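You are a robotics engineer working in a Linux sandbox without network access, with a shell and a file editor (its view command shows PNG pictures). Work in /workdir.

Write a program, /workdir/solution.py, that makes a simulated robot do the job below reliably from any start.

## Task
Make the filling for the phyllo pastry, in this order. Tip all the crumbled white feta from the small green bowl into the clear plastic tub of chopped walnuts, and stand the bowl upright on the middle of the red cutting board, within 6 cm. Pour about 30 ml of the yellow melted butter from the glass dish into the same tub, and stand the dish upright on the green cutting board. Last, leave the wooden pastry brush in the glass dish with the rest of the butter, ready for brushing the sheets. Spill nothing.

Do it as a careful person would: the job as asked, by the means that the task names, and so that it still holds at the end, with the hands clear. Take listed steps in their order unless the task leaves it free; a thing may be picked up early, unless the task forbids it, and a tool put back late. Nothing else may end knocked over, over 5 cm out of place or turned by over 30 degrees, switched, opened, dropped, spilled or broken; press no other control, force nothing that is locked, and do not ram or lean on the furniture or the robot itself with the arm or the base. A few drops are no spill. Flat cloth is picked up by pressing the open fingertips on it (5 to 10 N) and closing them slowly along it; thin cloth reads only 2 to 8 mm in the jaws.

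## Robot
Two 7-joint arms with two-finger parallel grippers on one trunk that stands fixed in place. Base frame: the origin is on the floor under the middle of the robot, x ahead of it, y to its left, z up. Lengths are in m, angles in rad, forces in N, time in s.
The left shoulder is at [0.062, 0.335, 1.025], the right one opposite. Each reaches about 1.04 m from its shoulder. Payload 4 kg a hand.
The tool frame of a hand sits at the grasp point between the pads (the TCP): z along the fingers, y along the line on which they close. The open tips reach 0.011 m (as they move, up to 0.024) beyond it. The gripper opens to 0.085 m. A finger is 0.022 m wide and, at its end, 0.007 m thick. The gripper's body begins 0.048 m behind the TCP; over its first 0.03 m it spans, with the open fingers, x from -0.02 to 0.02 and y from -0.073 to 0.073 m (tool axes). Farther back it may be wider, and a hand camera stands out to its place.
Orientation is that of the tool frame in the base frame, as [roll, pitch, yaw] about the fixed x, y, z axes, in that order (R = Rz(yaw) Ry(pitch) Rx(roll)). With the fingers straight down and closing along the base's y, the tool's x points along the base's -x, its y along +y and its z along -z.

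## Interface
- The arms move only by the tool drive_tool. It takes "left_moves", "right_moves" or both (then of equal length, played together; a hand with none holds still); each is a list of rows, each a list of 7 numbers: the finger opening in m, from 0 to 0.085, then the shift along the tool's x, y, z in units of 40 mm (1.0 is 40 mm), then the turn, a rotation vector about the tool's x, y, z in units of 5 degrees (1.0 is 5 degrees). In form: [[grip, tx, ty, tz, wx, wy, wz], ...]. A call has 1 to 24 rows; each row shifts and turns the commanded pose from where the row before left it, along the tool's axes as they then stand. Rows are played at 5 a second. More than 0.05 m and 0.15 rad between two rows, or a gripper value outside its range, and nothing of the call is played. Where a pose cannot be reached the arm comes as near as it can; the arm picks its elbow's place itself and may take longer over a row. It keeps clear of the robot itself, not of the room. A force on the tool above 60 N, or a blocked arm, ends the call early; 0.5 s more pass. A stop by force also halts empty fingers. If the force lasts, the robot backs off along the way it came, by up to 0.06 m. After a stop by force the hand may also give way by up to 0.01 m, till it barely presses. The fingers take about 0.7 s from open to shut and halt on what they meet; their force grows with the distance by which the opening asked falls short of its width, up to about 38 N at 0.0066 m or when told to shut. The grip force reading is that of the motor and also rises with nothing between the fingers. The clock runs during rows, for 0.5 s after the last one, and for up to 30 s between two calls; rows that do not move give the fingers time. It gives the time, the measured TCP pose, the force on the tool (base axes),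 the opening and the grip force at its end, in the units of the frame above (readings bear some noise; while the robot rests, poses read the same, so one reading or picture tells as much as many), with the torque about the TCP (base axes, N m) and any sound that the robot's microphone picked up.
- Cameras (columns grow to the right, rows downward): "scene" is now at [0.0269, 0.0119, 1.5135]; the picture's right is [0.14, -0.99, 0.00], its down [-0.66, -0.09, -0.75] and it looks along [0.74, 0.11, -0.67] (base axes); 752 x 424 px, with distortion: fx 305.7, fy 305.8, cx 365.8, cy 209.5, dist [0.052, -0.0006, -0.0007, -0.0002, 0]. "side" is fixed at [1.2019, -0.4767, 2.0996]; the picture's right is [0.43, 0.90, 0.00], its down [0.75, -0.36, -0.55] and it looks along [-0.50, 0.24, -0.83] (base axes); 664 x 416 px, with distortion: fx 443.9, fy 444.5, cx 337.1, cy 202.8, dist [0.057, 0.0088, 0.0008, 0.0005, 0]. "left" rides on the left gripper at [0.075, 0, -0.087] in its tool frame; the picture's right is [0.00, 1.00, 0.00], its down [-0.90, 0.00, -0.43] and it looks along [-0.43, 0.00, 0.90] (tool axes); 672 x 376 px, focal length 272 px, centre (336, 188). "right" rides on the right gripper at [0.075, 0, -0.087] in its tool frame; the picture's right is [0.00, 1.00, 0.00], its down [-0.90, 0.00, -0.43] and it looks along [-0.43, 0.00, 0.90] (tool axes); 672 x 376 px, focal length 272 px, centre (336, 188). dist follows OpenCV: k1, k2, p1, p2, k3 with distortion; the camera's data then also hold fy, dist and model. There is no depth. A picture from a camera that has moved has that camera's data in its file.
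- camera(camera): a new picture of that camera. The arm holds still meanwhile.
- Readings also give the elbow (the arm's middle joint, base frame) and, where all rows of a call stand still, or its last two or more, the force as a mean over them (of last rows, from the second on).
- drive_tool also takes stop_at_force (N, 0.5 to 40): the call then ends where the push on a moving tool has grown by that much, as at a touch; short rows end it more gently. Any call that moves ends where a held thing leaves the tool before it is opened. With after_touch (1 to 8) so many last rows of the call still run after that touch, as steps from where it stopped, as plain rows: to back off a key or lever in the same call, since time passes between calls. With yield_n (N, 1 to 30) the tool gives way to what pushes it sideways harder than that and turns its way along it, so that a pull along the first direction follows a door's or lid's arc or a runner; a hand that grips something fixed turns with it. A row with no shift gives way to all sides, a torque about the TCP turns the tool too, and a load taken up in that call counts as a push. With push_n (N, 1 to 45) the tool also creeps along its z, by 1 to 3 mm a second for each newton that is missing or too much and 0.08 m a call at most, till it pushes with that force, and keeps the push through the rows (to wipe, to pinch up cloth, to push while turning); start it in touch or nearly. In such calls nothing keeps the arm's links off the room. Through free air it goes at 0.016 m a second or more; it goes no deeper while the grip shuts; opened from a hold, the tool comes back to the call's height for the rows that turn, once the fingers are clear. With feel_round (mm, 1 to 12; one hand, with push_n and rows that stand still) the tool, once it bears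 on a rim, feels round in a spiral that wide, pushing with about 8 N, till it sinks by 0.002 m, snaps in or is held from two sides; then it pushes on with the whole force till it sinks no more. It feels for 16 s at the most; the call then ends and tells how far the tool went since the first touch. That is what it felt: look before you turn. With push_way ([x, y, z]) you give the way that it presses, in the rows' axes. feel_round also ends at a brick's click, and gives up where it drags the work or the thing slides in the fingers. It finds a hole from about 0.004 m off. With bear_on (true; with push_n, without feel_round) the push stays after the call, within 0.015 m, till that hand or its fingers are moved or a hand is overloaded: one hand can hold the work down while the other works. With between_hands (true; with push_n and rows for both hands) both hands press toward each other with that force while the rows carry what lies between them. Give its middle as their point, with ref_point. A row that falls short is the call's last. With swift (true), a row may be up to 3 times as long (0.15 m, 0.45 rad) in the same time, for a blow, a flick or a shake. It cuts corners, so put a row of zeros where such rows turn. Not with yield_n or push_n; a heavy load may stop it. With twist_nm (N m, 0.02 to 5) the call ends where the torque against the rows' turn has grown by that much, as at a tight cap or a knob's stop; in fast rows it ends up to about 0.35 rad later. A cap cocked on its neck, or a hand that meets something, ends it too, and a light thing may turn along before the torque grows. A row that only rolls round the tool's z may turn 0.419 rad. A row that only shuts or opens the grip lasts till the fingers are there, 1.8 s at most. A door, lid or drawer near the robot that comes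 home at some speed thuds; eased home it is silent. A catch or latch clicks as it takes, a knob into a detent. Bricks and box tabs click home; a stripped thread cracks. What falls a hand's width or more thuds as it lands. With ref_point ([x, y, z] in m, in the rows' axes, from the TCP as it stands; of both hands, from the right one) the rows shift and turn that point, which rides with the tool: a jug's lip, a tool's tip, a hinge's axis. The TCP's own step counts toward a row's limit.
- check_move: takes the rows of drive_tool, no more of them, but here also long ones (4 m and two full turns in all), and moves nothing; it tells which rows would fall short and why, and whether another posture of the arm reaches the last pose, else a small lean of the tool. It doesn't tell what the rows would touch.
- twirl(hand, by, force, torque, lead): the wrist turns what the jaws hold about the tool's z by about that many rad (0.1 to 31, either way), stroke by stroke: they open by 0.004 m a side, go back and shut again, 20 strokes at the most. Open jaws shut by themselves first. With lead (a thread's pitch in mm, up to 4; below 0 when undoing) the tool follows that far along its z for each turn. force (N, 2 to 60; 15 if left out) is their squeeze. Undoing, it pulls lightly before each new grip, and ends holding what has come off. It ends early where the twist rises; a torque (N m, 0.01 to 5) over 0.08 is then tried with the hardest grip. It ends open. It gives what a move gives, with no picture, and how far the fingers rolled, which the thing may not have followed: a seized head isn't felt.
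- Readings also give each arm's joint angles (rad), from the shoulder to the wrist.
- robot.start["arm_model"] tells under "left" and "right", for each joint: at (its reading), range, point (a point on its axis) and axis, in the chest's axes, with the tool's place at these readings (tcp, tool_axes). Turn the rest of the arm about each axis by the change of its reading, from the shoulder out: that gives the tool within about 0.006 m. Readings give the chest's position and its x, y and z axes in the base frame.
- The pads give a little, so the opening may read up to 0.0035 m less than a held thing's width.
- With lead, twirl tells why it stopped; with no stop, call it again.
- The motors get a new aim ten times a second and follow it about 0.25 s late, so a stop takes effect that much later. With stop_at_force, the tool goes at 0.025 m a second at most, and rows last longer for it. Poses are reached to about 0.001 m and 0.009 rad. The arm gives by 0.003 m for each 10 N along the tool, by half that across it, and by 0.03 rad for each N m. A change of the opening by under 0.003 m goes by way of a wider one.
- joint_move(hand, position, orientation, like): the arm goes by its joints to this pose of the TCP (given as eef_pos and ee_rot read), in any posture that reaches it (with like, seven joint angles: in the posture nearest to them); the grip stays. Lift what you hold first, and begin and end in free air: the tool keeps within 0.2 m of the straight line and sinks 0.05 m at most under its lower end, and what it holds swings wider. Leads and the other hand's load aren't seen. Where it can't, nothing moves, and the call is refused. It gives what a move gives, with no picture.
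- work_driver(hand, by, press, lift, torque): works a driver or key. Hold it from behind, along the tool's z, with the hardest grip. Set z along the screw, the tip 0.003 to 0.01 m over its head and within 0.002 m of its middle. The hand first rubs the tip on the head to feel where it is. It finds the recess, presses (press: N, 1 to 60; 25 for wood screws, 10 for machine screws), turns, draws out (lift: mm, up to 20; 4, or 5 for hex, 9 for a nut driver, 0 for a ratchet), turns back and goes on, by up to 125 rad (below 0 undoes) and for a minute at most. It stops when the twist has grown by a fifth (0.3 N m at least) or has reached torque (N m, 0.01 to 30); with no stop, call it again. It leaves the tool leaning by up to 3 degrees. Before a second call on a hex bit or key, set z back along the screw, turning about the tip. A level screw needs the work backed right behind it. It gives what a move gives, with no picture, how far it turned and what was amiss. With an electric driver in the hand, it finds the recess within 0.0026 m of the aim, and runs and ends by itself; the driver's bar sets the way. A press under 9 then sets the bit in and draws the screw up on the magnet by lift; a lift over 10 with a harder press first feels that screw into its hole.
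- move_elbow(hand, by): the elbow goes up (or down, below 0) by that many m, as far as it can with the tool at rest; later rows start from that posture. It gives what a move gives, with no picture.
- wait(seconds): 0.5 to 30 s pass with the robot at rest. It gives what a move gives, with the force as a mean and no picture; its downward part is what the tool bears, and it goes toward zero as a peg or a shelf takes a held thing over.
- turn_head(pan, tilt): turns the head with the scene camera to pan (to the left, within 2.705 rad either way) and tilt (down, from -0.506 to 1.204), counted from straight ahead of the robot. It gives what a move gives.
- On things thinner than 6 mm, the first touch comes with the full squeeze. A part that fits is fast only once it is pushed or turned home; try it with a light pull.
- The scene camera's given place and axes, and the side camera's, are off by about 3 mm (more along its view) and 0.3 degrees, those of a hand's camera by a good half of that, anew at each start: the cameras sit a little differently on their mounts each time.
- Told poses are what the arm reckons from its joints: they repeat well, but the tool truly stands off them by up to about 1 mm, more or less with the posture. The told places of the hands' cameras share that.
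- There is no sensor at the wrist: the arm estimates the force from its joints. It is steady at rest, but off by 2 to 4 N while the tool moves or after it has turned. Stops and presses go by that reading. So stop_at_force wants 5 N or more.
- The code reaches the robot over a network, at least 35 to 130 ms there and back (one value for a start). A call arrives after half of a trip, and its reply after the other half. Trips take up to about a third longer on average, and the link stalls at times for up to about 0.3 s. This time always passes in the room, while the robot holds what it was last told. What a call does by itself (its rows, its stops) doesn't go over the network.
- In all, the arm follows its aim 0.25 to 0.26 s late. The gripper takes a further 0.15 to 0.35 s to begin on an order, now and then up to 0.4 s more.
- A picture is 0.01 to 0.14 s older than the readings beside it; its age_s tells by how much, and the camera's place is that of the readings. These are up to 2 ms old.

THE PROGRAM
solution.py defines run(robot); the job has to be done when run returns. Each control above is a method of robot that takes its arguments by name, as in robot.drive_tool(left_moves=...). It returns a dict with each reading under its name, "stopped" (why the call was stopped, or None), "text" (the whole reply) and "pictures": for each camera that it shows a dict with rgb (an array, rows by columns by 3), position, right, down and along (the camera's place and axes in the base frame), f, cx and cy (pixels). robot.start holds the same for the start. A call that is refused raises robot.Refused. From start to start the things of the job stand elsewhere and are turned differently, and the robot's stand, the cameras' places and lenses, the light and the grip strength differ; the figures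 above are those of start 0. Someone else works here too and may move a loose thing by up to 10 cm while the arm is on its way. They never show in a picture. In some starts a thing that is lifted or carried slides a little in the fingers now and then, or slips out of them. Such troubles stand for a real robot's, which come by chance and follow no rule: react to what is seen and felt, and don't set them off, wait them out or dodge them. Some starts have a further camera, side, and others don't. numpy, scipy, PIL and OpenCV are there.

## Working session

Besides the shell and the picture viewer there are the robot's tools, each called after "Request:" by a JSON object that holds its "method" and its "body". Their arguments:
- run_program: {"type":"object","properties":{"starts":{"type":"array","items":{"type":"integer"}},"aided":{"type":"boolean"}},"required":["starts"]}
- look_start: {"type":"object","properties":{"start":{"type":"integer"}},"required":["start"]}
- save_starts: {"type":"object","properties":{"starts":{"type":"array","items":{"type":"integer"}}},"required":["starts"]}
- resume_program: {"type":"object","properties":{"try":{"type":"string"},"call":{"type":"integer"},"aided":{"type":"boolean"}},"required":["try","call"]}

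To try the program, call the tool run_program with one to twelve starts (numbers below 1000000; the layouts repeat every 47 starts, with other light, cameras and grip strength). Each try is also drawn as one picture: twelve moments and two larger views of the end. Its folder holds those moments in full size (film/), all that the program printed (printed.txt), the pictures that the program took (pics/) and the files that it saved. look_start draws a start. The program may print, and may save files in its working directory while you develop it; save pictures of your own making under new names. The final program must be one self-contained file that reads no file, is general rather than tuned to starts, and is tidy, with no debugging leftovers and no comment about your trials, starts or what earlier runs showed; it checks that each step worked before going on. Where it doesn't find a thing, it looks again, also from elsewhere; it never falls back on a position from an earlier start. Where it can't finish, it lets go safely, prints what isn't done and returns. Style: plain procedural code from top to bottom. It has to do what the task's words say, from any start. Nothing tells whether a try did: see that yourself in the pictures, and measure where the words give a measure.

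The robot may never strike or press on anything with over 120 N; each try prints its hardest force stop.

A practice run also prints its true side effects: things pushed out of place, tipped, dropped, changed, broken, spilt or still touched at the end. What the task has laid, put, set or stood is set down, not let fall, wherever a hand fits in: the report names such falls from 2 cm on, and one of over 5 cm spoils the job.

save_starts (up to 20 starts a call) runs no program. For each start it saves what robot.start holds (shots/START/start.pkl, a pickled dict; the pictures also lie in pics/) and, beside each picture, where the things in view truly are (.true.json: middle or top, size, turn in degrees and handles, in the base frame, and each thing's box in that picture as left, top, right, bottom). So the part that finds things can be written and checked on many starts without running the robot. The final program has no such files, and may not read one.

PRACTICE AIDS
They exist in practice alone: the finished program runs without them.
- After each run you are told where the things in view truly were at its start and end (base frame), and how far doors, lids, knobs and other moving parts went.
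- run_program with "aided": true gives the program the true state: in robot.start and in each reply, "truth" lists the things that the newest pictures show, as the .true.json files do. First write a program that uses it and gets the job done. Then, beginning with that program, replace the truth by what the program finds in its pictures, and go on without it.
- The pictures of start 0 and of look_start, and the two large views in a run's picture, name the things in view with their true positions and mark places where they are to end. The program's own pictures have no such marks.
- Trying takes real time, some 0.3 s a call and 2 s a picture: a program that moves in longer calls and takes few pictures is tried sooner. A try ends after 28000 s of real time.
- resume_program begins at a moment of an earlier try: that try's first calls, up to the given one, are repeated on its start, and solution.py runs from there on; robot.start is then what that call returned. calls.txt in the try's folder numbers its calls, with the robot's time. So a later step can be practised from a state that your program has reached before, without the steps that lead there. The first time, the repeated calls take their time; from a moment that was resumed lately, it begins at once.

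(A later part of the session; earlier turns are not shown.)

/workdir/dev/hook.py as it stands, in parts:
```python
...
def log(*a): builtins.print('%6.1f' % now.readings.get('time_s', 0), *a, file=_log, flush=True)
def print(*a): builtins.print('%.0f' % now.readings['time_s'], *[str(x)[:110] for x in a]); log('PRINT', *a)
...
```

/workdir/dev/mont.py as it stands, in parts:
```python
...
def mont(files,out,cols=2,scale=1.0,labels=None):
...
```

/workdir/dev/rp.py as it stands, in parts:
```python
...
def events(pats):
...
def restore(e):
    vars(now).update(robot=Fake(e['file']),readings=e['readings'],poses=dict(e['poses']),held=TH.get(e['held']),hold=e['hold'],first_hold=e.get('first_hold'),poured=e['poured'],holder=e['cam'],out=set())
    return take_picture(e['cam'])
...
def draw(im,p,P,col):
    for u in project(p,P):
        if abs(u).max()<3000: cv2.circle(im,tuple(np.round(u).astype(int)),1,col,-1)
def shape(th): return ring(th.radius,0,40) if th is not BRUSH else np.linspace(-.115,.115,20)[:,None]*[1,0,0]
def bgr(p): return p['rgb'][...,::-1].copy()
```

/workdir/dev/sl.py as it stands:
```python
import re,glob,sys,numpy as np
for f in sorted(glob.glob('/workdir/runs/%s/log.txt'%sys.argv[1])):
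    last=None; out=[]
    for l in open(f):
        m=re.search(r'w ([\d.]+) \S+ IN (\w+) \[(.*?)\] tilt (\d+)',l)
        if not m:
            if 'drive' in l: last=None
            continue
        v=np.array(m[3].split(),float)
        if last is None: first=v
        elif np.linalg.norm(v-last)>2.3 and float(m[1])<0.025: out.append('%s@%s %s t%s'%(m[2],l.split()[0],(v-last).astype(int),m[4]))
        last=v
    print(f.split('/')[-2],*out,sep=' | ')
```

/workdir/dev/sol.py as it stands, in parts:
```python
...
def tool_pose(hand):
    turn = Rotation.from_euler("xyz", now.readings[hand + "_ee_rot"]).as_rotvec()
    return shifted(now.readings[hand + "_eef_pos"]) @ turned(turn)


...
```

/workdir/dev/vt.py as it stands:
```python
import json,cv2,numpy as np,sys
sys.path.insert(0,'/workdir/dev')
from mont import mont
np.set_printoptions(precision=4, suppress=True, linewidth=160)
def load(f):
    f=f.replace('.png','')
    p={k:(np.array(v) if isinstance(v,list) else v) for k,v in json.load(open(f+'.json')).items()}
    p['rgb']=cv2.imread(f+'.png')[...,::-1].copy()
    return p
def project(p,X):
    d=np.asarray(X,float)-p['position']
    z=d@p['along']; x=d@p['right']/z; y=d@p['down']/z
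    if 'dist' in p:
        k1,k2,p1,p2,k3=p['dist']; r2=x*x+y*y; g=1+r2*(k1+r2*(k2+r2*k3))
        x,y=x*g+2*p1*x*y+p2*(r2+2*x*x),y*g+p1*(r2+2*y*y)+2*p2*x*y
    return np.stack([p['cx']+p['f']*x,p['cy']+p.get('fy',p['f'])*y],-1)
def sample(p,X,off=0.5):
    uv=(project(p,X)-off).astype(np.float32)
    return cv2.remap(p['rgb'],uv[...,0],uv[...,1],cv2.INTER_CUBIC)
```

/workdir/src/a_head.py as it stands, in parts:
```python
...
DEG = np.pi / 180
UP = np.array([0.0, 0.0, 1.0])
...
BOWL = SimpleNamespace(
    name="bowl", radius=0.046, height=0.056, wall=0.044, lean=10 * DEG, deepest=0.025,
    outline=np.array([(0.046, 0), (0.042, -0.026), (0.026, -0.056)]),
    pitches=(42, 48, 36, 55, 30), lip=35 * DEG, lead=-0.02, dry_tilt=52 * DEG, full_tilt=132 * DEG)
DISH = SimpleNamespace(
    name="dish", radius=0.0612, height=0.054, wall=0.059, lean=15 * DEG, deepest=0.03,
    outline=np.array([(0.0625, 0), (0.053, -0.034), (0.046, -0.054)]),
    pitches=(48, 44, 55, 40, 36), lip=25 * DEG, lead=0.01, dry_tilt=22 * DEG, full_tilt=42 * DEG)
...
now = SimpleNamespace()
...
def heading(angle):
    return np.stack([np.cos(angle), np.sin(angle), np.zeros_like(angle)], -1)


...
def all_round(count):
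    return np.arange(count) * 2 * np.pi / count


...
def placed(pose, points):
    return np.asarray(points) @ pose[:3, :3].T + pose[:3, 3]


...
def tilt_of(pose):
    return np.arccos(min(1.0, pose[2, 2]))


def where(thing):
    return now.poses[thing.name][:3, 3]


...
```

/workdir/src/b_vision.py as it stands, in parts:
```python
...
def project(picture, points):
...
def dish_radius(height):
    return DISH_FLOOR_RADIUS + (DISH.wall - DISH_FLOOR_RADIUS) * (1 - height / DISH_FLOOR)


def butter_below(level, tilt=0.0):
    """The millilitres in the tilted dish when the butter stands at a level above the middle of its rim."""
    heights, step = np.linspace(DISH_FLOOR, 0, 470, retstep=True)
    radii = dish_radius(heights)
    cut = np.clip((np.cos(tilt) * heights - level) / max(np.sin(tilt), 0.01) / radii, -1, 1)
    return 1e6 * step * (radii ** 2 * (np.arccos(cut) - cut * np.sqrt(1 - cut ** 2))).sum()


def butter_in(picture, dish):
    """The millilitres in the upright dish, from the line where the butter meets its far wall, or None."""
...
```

Request:
{"method": "run_program", "body": {"starts": [5,12,13,14,16,17,18,19,21,22,23,24], "aided": true}}

```text
start 5: the program ran to its end; ended at 238 s after 141 calls; force stops 0; side effects: none; picture: runs/020_start5/film.png
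truly, at the start (base frame, m): pinch bowl middle [0.978, -0.04, 0.968], turned -126.0 degrees; deli tub middle [0.432, 0.384, 0.982], turned -86.0 degrees; red cutting board top [0.574, 0.011, 0.952], turned 82.0 degrees; butter dish middle [0.84, 0.125, 0.968], turned -62.0 degrees; green cutting board top [0.703, 0.665, 0.956], turned 90.0 degrees; pastry brush middle [0.605, -0.099, 0.957], turned -45.0 degrees; serving spoon middle [0.688, -0.284, 0.95], turned -17.0 degrees; cutlery drawer middle [0.564, -0.37, 0.783], slid to 0.0 (shut 0.0, open 0.32)
truly, at the end (base frame, m): pinch bowl middle [0.573, 0.028, 0.98], turned -80.0 degrees; deli tub middle [0.432, 0.384, 0.982], turned -86.0 degrees; red cutting board top [0.574, 0.011, 0.952], turned 82.0 degrees; butter dish middle [0.706, 0.679, 0.984], turned -69.0 degrees; green cutting board top [0.703, 0.665, 0.956], turned 90.0 degrees; pastry brush middle [0.738, 0.734, 1.021], turned -121.0 degrees
truly, parts that move: cutlery drawer slides from 0 (shut) to 320 (open) mm: 0 at the start, 0 to 0 on the way, 0 at the end; rear right hob knob turns from 0 (shut) to 240 (open) degrees: 0 at the start, 0 to 0 on the way, 0 at the end; rear left hob knob turns from 0 (shut) to 240 (open) degrees: 0 at the start, 0 to 0 on the way, 0 at the end; front left hob knob turns from 0 (shut) to 240 (open) degrees: 0 at the start, 0 to 0 on the way, 0 at the end; front right hob knob turns from 0 (shut) to 240 (open) degrees: 0 at the start, 0 to 0 on the way, 0 at the end; kitchen scale tare button slides from 0 (shut) to 2 (open) mm: -0 at the start, -0 to -0 on the way, -0 at the end

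start 12: the program ran to its end; ended at 227 s after 134 calls; force stops 0; side effects: none; picture: runs/020_start12/film.png
truly, at the start (base frame, m): pinch bowl middle [0.872, -0.221, 0.968], turned -100.0 degrees; deli tub middle [0.552, 0.104, 0.982], turned 90.0 degrees; red cutting board top [0.574, -0.189, 0.952], turned 82.0 degrees; butter dish middle [0.863, -0.068, 0.968], turned -27.0 degrees; green cutting board top [0.703, 0.465, 0.956], turned 90.0 degrees; pastry brush middle [0.593, -0.099, 0.957], turned -20.0 degrees; rear right hob knob middle [0.629, 0.233, 0.956], turned to 0.0 degrees (shut 0.0, open 240.0)
truly, at the end (base frame, m): pinch bowl middle [0.581, -0.176, 0.98], turned -158.0 degrees; deli tub middle [0.552, 0.104, 0.982], turned 90.0 degrees; red cutting board top [0.574, -0.189, 0.952], turned 82.0 degrees; butter dish middle [0.719, 0.474, 0.984], turned -40.0 degrees; green cutting board top [0.703, 0.465, 0.956], turned 90.0 degrees; pastry brush middle [0.773, 0.506, 1.021], turned -149.0 degrees; plastic wrapper middle [0.612, 0.845, 0.951], its own corners [[0.718, 0.791, 0.945], [0.743, 0.901, 0.944], [0.502, 0.911, 0.94], [0.49, 0.776, 0.94]], 70% lying open
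truly, parts that move: rear right hob knob turns from 0 (shut) to 240 (open) degrees: 0 at the start, 0 to 0 on the way, 0 at the end; rear left hob knob turns from 0 (shut) to 240 (open) degrees: 0 at the start, 0 to 0 on the way, 0 at the end; front left hob knob turns from 0 (shut) to 240 (open) degrees: 0 at the start, 0 to 0 on the way, 0 at the end; cutlery drawer slides from 0 (shut) to 320 (open) mm: 0 at the start, 0 to 0 on the way, 0 at the end; front right hob knob turns from 0 (shut) to 240 (open) degrees: 0 at the start, 0 to 0 on the way, 0 at the end

start 13: the program ran to its end; ended at 276 s after 164 calls; force stops 0; side effects: none; picture: runs/020_start13/film.png
truly, at the start (base frame, m): pinch bowl middle [0.925, -0.193, 0.968], turned 45.0 degrees; deli tub middle [0.507, 0.084, 0.982], turned 67.0 degrees; red cutting board top [0.624, -0.289, 0.952], turned 82.0 degrees; butter dish middle [0.905, -0.024, 0.968], turned 115.0 degrees; green cutting board top [0.753, 0.365, 0.956], turned 90.0 degrees; pastry brush middle [0.615, -0.252, 0.957], turned 20.0 degrees; cutting board middle [0.624, -0.269, 0.946], turned 82.0 degrees
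truly, at the end (base frame, m): pinch bowl middle [0.634, -0.269, 0.98], turned 13.0 degrees; deli tub middle [0.507, 0.084, 0.982], turned 67.0 degrees; red cutting board top [0.624, -0.289, 0.952], turned 82.0 degrees; butter dish middle [0.767, 0.383, 0.984], turned 119.0 degrees; green cutting board top [0.753, 0.365, 0.956], turned 90.0 degrees; pastry brush middle [0.831, 0.383, 1.021], turned 180.0 degrees; plastic wrapper middle [0.662, 0.745, 0.951], its own corners [[0.768, 0.691, 0.945], [0.793, 0.801, 0.944], [0.552, 0.811, 0.94], [0.54, 0.676, 0.94]], 70% lying open
truly, parts that move: rear right hob knob turns from 0 (shut) to 240 (open) degrees: 0 at the start, 0 to 0 on the way, 0 at the end; cutlery drawer slides from 0 (shut) to 320 (open) mm: 0 at the start, 0 to 0 on the way, 0 at the end; rear left hob knob turns from 0 (shut) to 240 (open) degrees: 0 at the start, 0 to 0 on the way, 0 at the end; front left hob knob turns from 0 (shut) to 240 (open) degrees: 0 at the start, 0 to 0 on the way, 0 at the end; front right hob knob turns from 0 (shut) to 240 (open) degrees: 0 at the start, 0 to 0 on the way, 0 at the end
25 Setback: the brush is not where it was
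39 Setback: the brush slipped out of the fingers

start 14: the program ran to its end; ended at 234 s after 137 calls; force stops 0; side effects: none; picture: runs/020_start14/film.png
truly, at the start (base frame, m): pinch bowl middle [0.944, -0.323, 0.968], turned 33.0 degrees; deli tub middle [0.514, 0.126, 0.982], turned -69.0 degrees; red cutting board top [0.624, -0.239, 0.952], turned 82.0 degrees; butter dish middle [0.944, -0.048, 0.968], turned 66.0 degrees; green cutting board top [0.753, 0.415, 0.956], turned 90.0 degrees; pastry brush middle [0.587, -0.295, 0.957], turned -20.0 degrees; rear right hob knob middle [0.679, 0.183, 0.956], turned to 0.0 degrees (shut 0.0, open 240.0); cutting board middle [0.753, 0.427, 0.95], turned 91.0 degrees
truly, at the end (base frame, m): pinch bowl middle [0.627, -0.224, 0.98], turned 22.0 degrees; deli tub middle [0.514, 0.126, 0.982], turned -69.0 degrees; red cutting board top [0.624, -0.239, 0.952], turned 82.0 degrees; butter dish middle [0.754, 0.424, 0.984], turned 44.0 degrees; green cutting board top [0.753, 0.415, 0.956], turned 90.0 degrees; pastry brush middle [0.8, 0.38, 1.022], turned 135.0 degrees; plastic wrapper middle [0.662, 0.795, 0.951], its own corners [[0.768, 0.741, 0.945], [0.793, 0.851, 0.944], [0.552, 0.861, 0.94], [0.54, 0.726, 0.94]], 70% lying open
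truly, parts that move: rear right hob knob turns from 0 (shut) to 240 (open) degrees: 0 at the start, 0 to 0 on the way, 0 at the end; cutlery drawer slides from 0 (shut) to 320 (open) mm: 0 at the start, 0 to 0 on the way, 0 at the end; rear left hob knob turns from 0 (shut) to 240 (open) degrees: 0 at the start, 0 to 0 on the way, 0 at the end; front left hob knob turns from 0 (shut) to 240 (open) degrees: 0 at the start, 0 to 0 on the way, 0 at the end; kitchen scale tare button slides from 0 (shut) to 2 (open) mm: -0 at the start, -0 to -0 on the way, -0 at the end; front right hob knob turns from 0 (shut) to 240 (open) degrees: 0 at the start, 0 to 0 on the way, 0 at the end

start 16: the program ran to its end; ended at 241 s after 140 calls; force stops 0; side effects: none; picture: runs/020_start16/film.png
truly, at the start (base frame, m): pinch bowl middle [0.956, -0.206, 0.968], turned -75.0 degrees; deli tub middle [0.451, 0.257, 0.982], turned -33.0 degrees; red cutting board top [0.574, -0.089, 0.952], turned 82.0 degrees; butter dish middle [0.971, 0.082, 0.968], turned -73.0 degrees; green cutting board top [0.703, 0.565, 0.956], turned 90.0 degrees; pastry brush middle [0.507, -0.057, 0.957], turned 68.0 degrees; serving spoon middle [0.688, -0.384, 0.95], turned -17.0 degrees; cutting board middle [0.574, -0.069, 0.946], turned 82.0 degrees; cutlery drawer middle [0.564, -0.47, 0.783], slid to 0.0 (shut 0.0, open 0.32)
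truly, at the end (base frame, m): pinch bowl middle [0.575, -0.069, 0.98], turned -10.0 degrees; deli tub middle [0.451, 0.257, 0.982], turned -33.0 degrees; red cutting board top [0.574, -0.089, 0.952], turned 82.0 degrees; butter dish middle [0.707, 0.576, 0.984], turned -21.0 degrees; green cutting board top [0.703, 0.565, 0.956], turned 90.0 degrees; pastry brush middle [0.752, 0.62, 1.021], turned -135.0 degrees
truly, parts that move: cutlery drawer slides from 0 (shut) to 320 (open) mm: 0 at the start, 0 to 0 on the way, 0 at the end; rear right hob knob turns from 0 (shut) to 240 (open) degrees: 0 at the start, 0 to 0 on the way, 0 at the end; rear left hob knob turns from 0 (shut) to 240 (open) degrees: 0 at the start, 0 to 0 on the way, 0 at the end; front left hob knob turns from 0 (shut) to 240 (open) degrees: 0 at the start, 0 to 0 on the way, 0 at the end; kitchen scale tare button slides from 0 (shut) to 2 (open) mm: -0 at the start, -0 to -0 on the way, -0 at the end; front right hob knob turns from 0 (shut) to 240 (open) degrees: 0 at the start, 0 to 0 on the way, 0 at the end

start 17: the program ran to its end; ended at 254 s after 155 calls; force stops 0; side effects: none; picture: runs/020_start17/film.png
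truly, at the start (base frame, m): pinch bowl middle [0.963, -0.187, 0.968], turned 161.0 degrees; deli tub middle [0.544, 0.267, 0.982], turned -167.0 degrees; red cutting board top [0.674, -0.189, 0.952], turned 82.0 degrees; butter dish middle [0.931, 0.046, 0.968], turned 169.0 degrees; green cutting board top [0.803, 0.465, 0.956], turned 90.0 degrees; pastry brush middle [0.694, -0.285, 0.957], turned 121.0 degrees
truly, at the end (base frame, m): pinch bowl middle [0.662, -0.163, 0.98], turned -140.0 degrees; deli tub middle [0.544, 0.267, 0.982], turned -167.0 degrees; red cutting board top [0.674, -0.189, 0.952], turned 82.0 degrees; butter dish middle [0.794, 0.477, 0.984], turned -135.0 degrees; green cutting board top [0.803, 0.465, 0.956], turned 90.0 degrees; pastry brush middle [0.857, 0.478, 1.021], turned 180.0 degrees
truly, parts that move: cutlery drawer slides from 0 (shut) to 320 (open) mm: 0 at the start, 0 to 0 on the way, 0 at the end; rear right hob knob turns from 0 (shut) to 240 (open) degrees: 0 at the start, 0 to 0 on the way, 0 at the end; rear left hob knob turns from 0 (shut) to 240 (open) degrees: 0 at the start, 0 to 0 on the way, 0 at the end; front left hob knob turns from 0 (shut) to 240 (open) degrees: 0 at the start, 0 to 0 on the way, 0 at the end; front right hob knob turns from 0 (shut) to 240 (open) degrees: 0 at the start, 0 to 0 on the way, 0 at the end

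start 18: the program ran to its end; ended at 221 s after 135 calls; force stops 0; side effects: none; picture: runs/020_start18/film.png
truly, at the start (base frame, m): pinch bowl middle [0.867, -0.302, 0.968], turned 106.0 degrees; deli tub middle [0.502, 0.054, 0.982], turned 90.0 degrees; red cutting board top [0.524, -0.239, 0.952], turned 82.0 degrees; butter dish middle [0.876, -0.033, 0.968], turned -53.0 degrees; green cutting board top [0.653, 0.415, 0.956], turned 90.0 degrees; pastry brush middle [0.571, -0.146, 0.957], turned 151.0 degrees; cutting board middle [0.524, -0.219, 0.946], turned 82.0 degrees; rear right hob knob middle [0.579, 0.183, 0.956], turned to 0.0 degrees (shut 0.0, open 240.0); rear left hob knob middle [0.664, 0.184, 0.956], turned to 0.0 degrees (shut 0.0, open 240.0)
truly, at the end (base frame, m): pinch bowl middle [0.527, -0.218, 0.98], turned 69.0 degrees; deli tub middle [0.502, 0.054, 0.982], turned 90.0 degrees; red cutting board top [0.524, -0.239, 0.952], turned 82.0 degrees; butter dish middle [0.658, 0.429, 0.984], turned -60.0 degrees; green cutting board top [0.653, 0.415, 0.956], turned 90.0 degrees; pastry brush middle [0.712, 0.461, 1.021], turned -150.0 degrees; plastic wrapper middle [0.562, 0.795, 0.951], its own corners [[0.668, 0.741, 0.945], [0.693, 0.851, 0.944], [0.452, 0.861, 0.94], [0.44, 0.726, 0.94]], 70% lying open; serving spoon middle [0.638, -0.534, 0.95], turned -17.0 degrees
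truly, parts that move: rear right hob knob turns from 0 (shut) to 240 (open) degrees: 0 at the start, 0 to 0 on the way, 0 at the end; rear left hob knob turns from 0 (shut) to 240 (open) degrees: 0 at the start, 0 to 0 on the way, 0 at the end; front left hob knob turns from 0 (shut) to 240 (open) degrees: 0 at the start, 0 to 0 on the way, 0 at the end; front right hob knob turns from 0 (shut) to 240 (open) degrees: 0 at the start, 0 to 0 on the way, 0 at the end

start 19: the program ran to its end; ended at 241 s after 135 calls; force stops 0; side effects: none; picture: runs/020_start19/film.png
truly, at the start (base frame, m): pinch bowl middle [0.824, -0.186, 0.968], turned -99.0 degrees; deli tub middle [0.552, 0.054, 0.982], turned 90.0 degrees; red cutting board top [0.574, -0.239, 0.952], turned 82.0 degrees; butter dish middle [0.974, -0.023, 0.968], turned -164.0 degrees; green cutting board top [0.703, 0.415, 0.956], turned 90.0 degrees; pastry brush middle [0.561, -0.173, 0.957], turned -54.0 degrees; cutting board middle [0.574, -0.219, 0.946], turned 82.0 degrees; rear right hob knob middle [0.629, 0.183, 0.956], turned to 0.0 degrees (shut 0.0, open 240.0)
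truly, at the end (base frame, m): pinch bowl middle [0.568, -0.219, 0.98], turned 6.0 degrees; deli tub middle [0.552, 0.054, 0.982], turned 90.0 degrees; red cutting board top [0.574, -0.239, 0.952], turned 82.0 degrees; butter dish middle [0.702, 0.423, 0.984], turned 167.0 degrees; green cutting board top [0.703, 0.415, 0.956], turned 90.0 degrees; pastry brush middle [0.762, 0.405, 1.021], turned 164.0 degrees; plastic wrapper middle [0.612, 0.795, 0.951], its own corners [[0.718, 0.741, 0.945], [0.743, 0.851, 0.944], [0.502, 0.861, 0.94], [0.49, 0.726, 0.94]], 70% lying open; serving spoon middle [0.688, -0.534, 0.95], turned -17.0 degrees
truly, parts that move: rear right hob knob turns from 0 (shut) to 240 (open) degrees: 0 at the start, 0 to 0 on the way, 0 at the end; rear left hob knob turns from 0 (shut) to 240 (open) degrees: 0 at the start, 0 to 0 on the way, 0 at the end; front left hob knob turns from 0 (shut) to 240 (open) degrees: 0 at the start, 0 to 0 on the way, 0 at the end; cutlery drawer slides from 0 (shut) to 320 (open) mm: 0 at the start, 0 to 0 on the way, 0 at the end; front right hob knob turns from 0 (shut) to 240 (open) degrees: 0 at the start, 0 to 0 on the way, 0 at the end

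start 21: the program ran to its end; ended at 218 s after 132 calls; force stops 0; side effects: none; picture: runs/020_start21/film.png
truly, at the start (base frame, m): pinch bowl middle [0.946, -0.366, 0.968], turned -163.0 degrees; deli tub middle [0.472, 0.084, 0.982], turned -4.0 degrees; red cutting board top [0.574, -0.289, 0.952], turned 82.0 degrees; butter dish middle [0.886, -0.084, 0.968], turned -6.0 degrees; green cutting board top [0.703, 0.365, 0.956], turned 90.0 degrees; pastry brush middle [0.526, -0.21, 0.957], turned -135.0 degrees; rear right hob knob middle [0.629, 0.133, 0.956], turned to 0.0 degrees (shut 0.0, open 240.0); cutting board middle [0.574, -0.269, 0.946], turned 82.0 degrees
truly, at the end (base frame, m): pinch bowl middle [0.574, -0.27, 0.98], turned -76.0 degrees; deli tub middle [0.472, 0.084, 0.982], turned -4.0 degrees; red cutting board top [0.574, -0.289, 0.952], turned 82.0 degrees; butter dish middle [0.71, 0.38, 0.984], turned -20.0 degrees; green cutting board top [0.703, 0.365, 0.956], turned 90.0 degrees; pastry brush middle [0.771, 0.398, 1.021], turned -164.0 degrees; plastic wrapper middle [0.612, 0.745, 0.951], its own corners [[0.718, 0.691, 0.945], [0.743, 0.801, 0.944], [0.502, 0.811, 0.94], [0.49, 0.676, 0.94]], 70% lying open; serving spoon middle [0.688, -0.584, 0.95], turned -17.0 degrees
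truly, parts that move: rear right hob knob turns from 0 (shut) to 240 (open) degrees: 0 at the start, 0 to 0 on the way, 0 at the end; rear left hob knob turns from 0 (shut) to 240 (open) degrees: 0 at the start, 0 to 0 on the way, 0 at the end; front left hob knob turns from 0 (shut) to 240 (open) degrees: 0 at the start, 0 to 0 on the way, 0 at the end; front right hob knob turns from 0 (shut) to 240 (open) degrees: 0 at the start, 0 to 0 on the way, 0 at the end; kitchen scale tare button slides from 0 (shut) to 2 (open) mm: -0 at the start, -0 to -0 on the way, -0 at the end; cutlery drawer slides from 0 (shut) to 320 (open) mm: 0 at the start, 0 to 0 on the way, 0 at the end
34 Setback: the brush slipped out of the fingers

start 22: the program ran to its end; ended at 239 s after 137 calls; force stops 0; side effects: none; picture: runs/020_start22/film.png
truly, at the start (base frame, m): pinch bowl middle [0.933, -0.028, 0.968], turned 84.0 degrees; deli tub middle [0.386, 0.345, 0.982], turned 93.0 degrees; red cutting board top [0.524, -0.039, 0.952], turned 82.0 degrees; butter dish middle [0.885, 0.176, 0.968], turned -3.0 degrees; green cutting board top [0.653, 0.615, 0.956], turned 90.0 degrees; pastry brush middle [0.577, -0.005, 0.957], turned -179.0 degrees; serving spoon middle [0.638, -0.334, 0.95], turned -17.0 degrees; cutlery drawer middle [0.514, -0.42, 0.783], slid to 0.0 (shut 0.0, open 0.32); cutting board middle [0.524, -0.019, 0.946], turned 82.0 degrees
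truly, at the end (base frame, m): pinch bowl middle [0.518, -0.021, 0.98], turned 49.0 degrees; deli tub middle [0.386, 0.345, 0.982], turned 93.0 degrees; red cutting board top [0.524, -0.039, 0.952], turned 82.0 degrees; butter dish middle [0.644, 0.623, 0.984], turned -33.0 degrees; green cutting board top [0.653, 0.615, 0.956], turned 90.0 degrees; pastry brush middle [0.687, 0.668, 1.021], turned -134.0 degrees; cutting board middle [0.653, 0.627, 0.95], turned 91.0 degrees
truly, parts that move: cutlery drawer slides from 0 (shut) to 320 (open) mm: 0 at the start, 0 to 0 on the way, 0 at the end; rear right hob knob turns from 0 (shut) to 240 (open) degrees: 0 at the start, 0 to 0 on the way, 0 at the end; rear left hob knob turns from 0 (shut) to 240 (open) degrees: 0 at the start, 0 to 0 on the way, 0 at the end; front left hob knob turns from 0 (shut) to 240 (open) degrees: 0 at the start, 0 to 0 on the way, 0 at the end; front right hob knob turns from 0 (shut) to 240 (open) degrees: 0 at the start, 0 to 0 on the way, 0 at the end

start 23: the program ran to its end; ended at 248 s after 146 calls; force stops 0; side effects: none; picture: runs/020_start23/film.png
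truly, at the start (base frame, m): pinch bowl middle [0.954, -0.32, 0.968], turned -89.0 degrees; deli tub middle [0.447, 0.183, 0.982], turned 115.0 degrees; red cutting board top [0.574, -0.289, 0.952], turned 82.0 degrees; butter dish middle [0.969, -0.074, 0.968], turned 11.0 degrees; green cutting board top [0.703, 0.365, 0.956], turned 90.0 degrees; pastry brush middle [0.564, -0.227, 0.957], turned 164.0 degrees; rear right hob knob middle [0.629, 0.133, 0.956], turned to 0.0 degrees (shut 0.0, open 240.0)
truly, at the end (base frame, m): pinch bowl middle [0.565, -0.261, 0.98], turned -110.0 degrees; deli tub middle [0.447, 0.183, 0.982], turned 115.0 degrees; red cutting board top [0.574, -0.289, 0.952], turned 82.0 degrees; butter dish middle [0.665, 0.377, 0.984], turned 39.0 degrees; green cutting board top [0.703, 0.365, 0.956], turned 90.0 degrees; pastry brush middle [0.725, 0.36, 1.021], turned 165.0 degrees; plastic wrapper middle [0.612, 0.745, 0.951], its own corners [[0.718, 0.691, 0.945], [0.743, 0.801, 0.944], [0.502, 0.811, 0.94], [0.49, 0.676, 0.94]], 70% lying open; serving spoon middle [0.688, -0.584, 0.95], turned -17.0 degrees
truly, parts that move: rear right hob knob turns from 0 (shut) to 240 (open) degrees: 0 at the start, 0 to 0 on the way, 0 at the end; rear left hob knob turns from 0 (shut) to 240 (open) degrees: 0 at the start, 0 to 0 on the way, 0 at the end; front left hob knob turns from 0 (shut) to 240 (open) degrees: 0 at the start, 0 to 0 on the way, 0 at the end; front right hob knob turns from 0 (shut) to 240 (open) degrees: 0 at the start, 0 to 0 on the way, 0 at the end

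start 24: the program ran to its end; ended at 225 s after 136 calls; force stops 0; side effects: none; picture: runs/020_start24/film.png
truly, at the start (base frame, m): pinch bowl middle [0.908, -0.392, 0.968], turned 78.0 degrees; deli tub middle [0.602, 0.054, 0.982], turned 90.0 degrees; red cutting board top [0.624, -0.239, 0.952], turned 82.0 degrees; butter dish middle [0.943, 0.001, 0.968], turned -63.0 degrees; green cutting board top [0.753, 0.415, 0.956], turned 90.0 degrees; pastry brush middle [0.606, -0.238, 0.957], turned -175.0 degrees
truly, at the end (base frame, m): pinch bowl middle [0.627, -0.219, 0.98], turned 42.0 degrees; deli tub middle [0.602, 0.054, 0.982], turned 90.0 degrees; red cutting board top [0.624, -0.239, 0.952], turned 82.0 degrees; butter dish middle [0.756, 0.423, 0.984], turned -79.0 degrees; green cutting board top [0.753, 0.415, 0.956], turned 90.0 degrees; pastry brush middle [0.819, 0.423, 1.021], turned -180.0 degrees; plastic wrapper middle [0.662, 0.796, 0.951], its own corners [[0.768, 0.741, 0.945], [0.792, 0.851, 0.944], [0.552, 0.861, 0.94], [0.539, 0.726, 0.94]], 70% lying open
truly, parts that move: rear right hob knob turns from 0 (shut) to 240 (open) degrees: 0 at the start, 0 to 0 on the way, 0 at the end; rear left hob knob turns from 0 (shut) to 240 (open) degrees: 0 at the start, 0 to 0 on the way, 0 at the end; cutlery drawer slides from 0 (shut) to 320 (open) mm: 0 at the start, 0 to 0 on the way, 0 at the end; front left hob knob turns from 0 (shut) to 240 (open) degrees: 0 at the start, 0 to 0 on the way, 0 at the end; front right hob knob turns from 0 (shut) to 240 (open) degrees: 0 at the start, 0 to 0 on the way, 0 at the end; kitchen scale tare button slides from 0 (shut) to 2 (open) mm: -0 at the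 start, -0 to -0 on the way, -0 at the end
```

```bash
cd /workdir; cat > dev/sm.sh <<'EOF'
#!/bin/bash
cd /workdir; grep -H 'WRONG\|WEAK\|move_' runs/$1*/log.txt | sed 's/runs.0.._//; s/.log.txt//' | cut -c1-120
for s in runs/$1*; do echo ${s#*_} $(grep 'butter_in' $s/log.txt | awk '{printf "%.0f ", $5}') '=>' $(grep measure_butter $s/log.txt | awk 'NR==1{a=$5} NR>1{printf "%.0f ", a-$5}') 'checks' $(grep -c ' check ' $s/log.txt) 'maxF' $(grep -o ' F [0-9]*' $s/log.txt | sort -k2 -n | tail -1); done
EOF
chmod +x dev/sm.sh; dev/sm.sh 020; cd dev; python3 sl.py '020*' | cut -c5-250
```

```text
start12:  16.5 SEE 1 glimpse brush True [ 0.593 -0.099  0.957]  WRONG
start17:  25.5 SEE 5 glimpse tub True [0.544 0.267 1.023] err 652.3 WRONG
start18:  17.5 SEE 1 glimpse brush True [ 0.571 -0.146  0.957]  WRONG
start19:  22.0 SEE 2 recognise tub True [0.552 0.054 1.023] err 8.4 WRONG
start22:  19.4 SEE 1 glimpse brush True [ 0.577 -0.005  0.957]  WRONG
start12 121 122 98 98 91 92 => 23 30 checks 0 maxF F 7
start13 117 111 111 91 90 103 104 74 74 => 20 8 37 checks 1 maxF F 9
start14 120 120 96 97 88 88 => 24 32 checks 0 maxF F 10
start16 117 117 91 92 84 85 => 25 32 checks 0 maxF F 5
start17 128 128 105 107 104 104 94 91 91 => 22 25 37 checks 0 maxF F 9
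start18 122 123 104 104 92 94 => 18 30 checks 0 maxF F 9
start19 124 123 104 105 92 92 => 19 32 checks 0 maxF F 11
start21 122 122 100 101 91 92 => 22 31 checks 0 maxF F 11
start22 121 122 102 101 92 93 => 20 29 checks 0 maxF F 10
start23 115 117 101 92 101 88 71 83 => 15 33 checks 0 maxF F 9
start24 122 122 104 105 90 91 => 18 31 checks 0 maxF F 8
start5 122 122 101 101 88 88 => 21 35 checks 4 maxF F 7
start12
start13 | brush@36.4 [-29  49 119] t0 | bowl@103.5 [2 2 3] t129 | bowl@109.9 [ 1 -2  1] t8 | bowl@115.1 [2 0 3] t12 | dish@151.2 [1 0 5] t3 | dish@156.0 [2 1 7] t5 | dish@175.4 [1 1 2] t3
start14
start16 | bowl@76.2 [ 1  1 -2] t50
start17 | brush@39.5 [-2 -1  5] t5 | brush@45.0 [ 3  1 -5] t0 | dish@136.5 [0 0 4] t4
start18 | bowl@67.8 [1 0 5] t6 | bowl@86.7 [ 1 -1  3] t6 | dish@124.4 [1 0 4] t5 | dish@127.9 [2 0 2] t6 | brush@199.7 [-1  1 11] t9 | brush@207.4 [ 1  0 -7] t40 | brush@209.6 [ 0  1 -3] t28
start19
start21 | brush@30.7 [-38  39  74] t0 | bowl@87.9 [1 0 3] t8 | dish@124.9 [1 0 4] t3 | dish@169.5 [ 2 -1  4] t2 | brush@196.4 [-4 -1  4] t4 | brush@206.2 [ 2  0 -3] t29
start22
start23
start24 | bowl@59.2 [1 0 3] t3 | dish@149.8 [1 0 3] t3 | dish@174.2 [1 0 4] t4 | dish@179.1 [ 1 -2  2] t2 | brush@200.7 [-1 -1  4] t2 | brush@205.6 [-2  0  4] t39 | brush@210.7 [ 2  0 -4] t29
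start5
```

```bash
cd /workdir/dev; python3 - <<'EOF'
from rp import *
ims=[];lab=[]
for e in events(['020*']):
    if e['poured']['bowl'] and (e['f']=='recognise' and e['thing']=='bowl' and e['reach']==0.04):
        p=restore(e); im=bgr(p); u=project(p,where(BOWL)-0.02*UP); ims.append(cv2.getRectSubPix(im,(200,200),(float(u[0]),float(u[1])))); lab.append(e['id'])
    if e['poured']['dish'] and (e['f']=='recognise' and e['thing']=='bowl' and e['reach']==0.2) and len(ims)%2:
        p=restore(e); im=bgr(p); u=project(p,where(BOWL)-0.02*UP); ims.append(cv2.getRectSubPix(im,(200,200),(float(u[0]),float(u[1])))); lab.append(e['id'])
mont(ims,'m1.png',8,1,lab)
EOF
```

```text
(no output)
```

View /workdir/dev/m1.png

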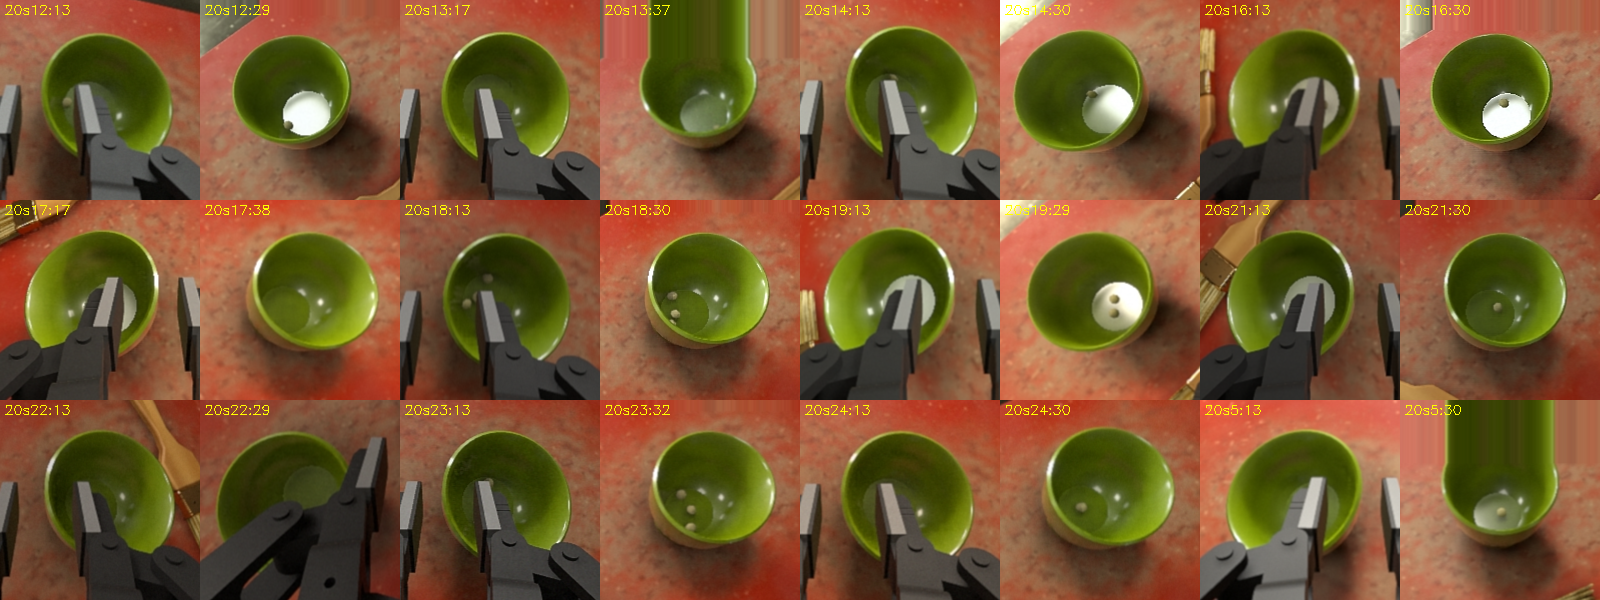

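```bash
cd /workdir/dev; cat > r6.py <<'EOF'
from rp import *
ims=[];lab=[];done=set()
for e in events(sys.argv[1:]):
    if e['poured']['bowl'] and e['f']=='recognise' and e['thing']=='bowl' and e['reach']!=0.04 and e['run'] not in done:
        done.add(e['run']); p=restore(e); im=bgr(p); u=project(p,where(BOWL)-0.02*UP); ims.append(cv2.getRectSubPix(im,(170,170),(float(u[0]),float(u[1])))); lab.append(e['id'])
mont(ims,'m1.png',8,1,lab)
EOF
python3 r6.py '014*' '017*'; cat > r7.py <<'EOF'
from rp import *
ims=[];lab=[]; show=sys.argv[1].split(',')
for e in events(sys.argv[2:]):
    if e['f']!='butter_in': continue
    p=restore(e); T=tool_pose(e['cam'])@inv(now.hold); V=butter_in(p,T) or -1; t=e['truth'].get('butter dish')
    print(e['id'],'V%.0f'%V,'t%.1f/%s'%(tilt_of(T)/DEG,t and t['tilt']),t and 1000*(placed(T,[0,0,-0.026])-t['centre']),end=' | ')
    if e['id'] in show:
        im=cv2.resize(bgr(p),None,fx=2,fy=2,interpolation=cv2.INTER_CUBIC); q=dict(p,f=2*p['f'],cx=2*p['cx'],cy=2*p['cy']); q['fy']=2*p.get('fy',p['f']); draw(im,q,placed(T,shape(DISH)),(255,0,255))
        ls=np.linspace(-0.045,-0.015,100); l=np.interp(V,[butter_below(x) for x in ls],ls); sp=heading(all_round(40)); h=l-sp@T[2,:3]*dish_radius(l)
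        draw(im,q,placed(T,sp*dish_radius(h)[:,None]+h[:,None]*UP),(255,0,0))
        u=project(q,T[:3,3]); ims.append(cv2.getRectSubPix(im,(520,520),(float(u[0]),490.))); lab.append(e['id']+' %.0f'%V)
if ims: mont(ims,'m2.png',3,0.9,lab)
EOF
python3 r7.py none 020_start13 020_start23 020_start17
```

```text
20s13:23 V117 t4.6/5 [-2.  -1.2  1.3] | 20s13:24 V111 t6.6/5 [-0.9 -1.8  1.6] | 20s13:25 V111 t6.9/5 [-0.6 -1.7  1.3] | 20s13:27 V91 t4.0/3 [-1.3 -1.8 -0. ] | 20s13:28 V90 t4.1/3 [-1.9 -2.   0.3] | 20s13:30 V103 t10.7/1 [-8.4  0.8  6.2] | 20s13:31 V104 t11.1/1 [-8.9  0.6  6.9] | 20s13:33 V74 t10.6/1 [-8.5  0.5  7.5] | 20s13:34 V74 t10.6/1 [-8.6  0.3  7.7] | 20s23:20 V115 t1.6/0 [ 4.5  0.4 -5.9] | 20s23:21 V117 t1.6/0 [ 4.3  0.3 -5.8] | 20s23:23 V101 t1.0/0 [ 2.   0.2 -4.4] | 20s23:24 V92 t2.2/0 [ 4.4 -0.1 -6. ] | 20s23:25 V101 t0.8/0 [ 1.8  0.2 -4.2] | 20s23:27 V87 t1.1/1 [-0.4  0.6 -3. ] | 20s23:28 V71 t3.2/1 [ 3.1 -0.3 -4. ] | 20s23:29 V83 t0.5/1 [ 2.   0.3 -4.6] | 20s17:24 V128 t1.2/1 [-1.7 -0.6  0.4] | 20s17:25 V128 t1.3/1 [-1.7 -0.8  0.6] | 20s17:27 V105 t4.1/1 [-0.5 -1.7  1.7] | 20s17:28 V107 t4.2/1 [-0.4 -1.7  2. ] | 20s17:30 V104 t1.8/0 [-1.  -0.1  0. ] | 20s17:31 V104 t1.5/0 [-0.9  0.4 -0.5] | 20s17:33 V94 t1.2/0 [-0.8  0.4 -1.1] | 20s17:34 V91 t0.8/0 [-0.5  1.8 -2.2] | 20s17:35 V91 t0.8/0 [-0.4  1.9 -2.4] | 
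```

View /workdir/dev/m1.png

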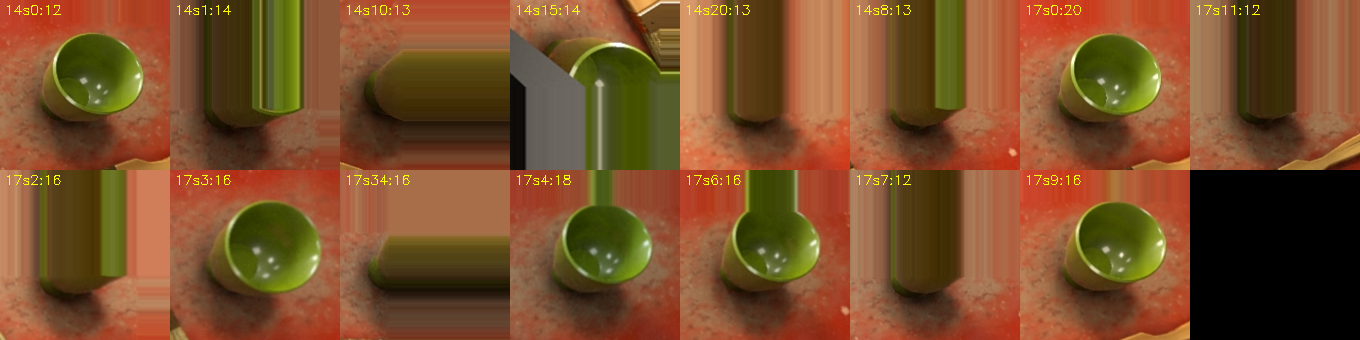

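```bash
cd /workdir/dev; sed -i "s/e\['poured'\]\['bowl'\]/e['poured']['dish']/" r6.py; python3 r6.py '014*' '017*'; python3 r7.py 20s13:27,20s13:30,20s23:23,20s23:28,20s17:27,20s17:30 020_start13 020_start23 020_start17 >/dev/null
```

```text
(no output)
```

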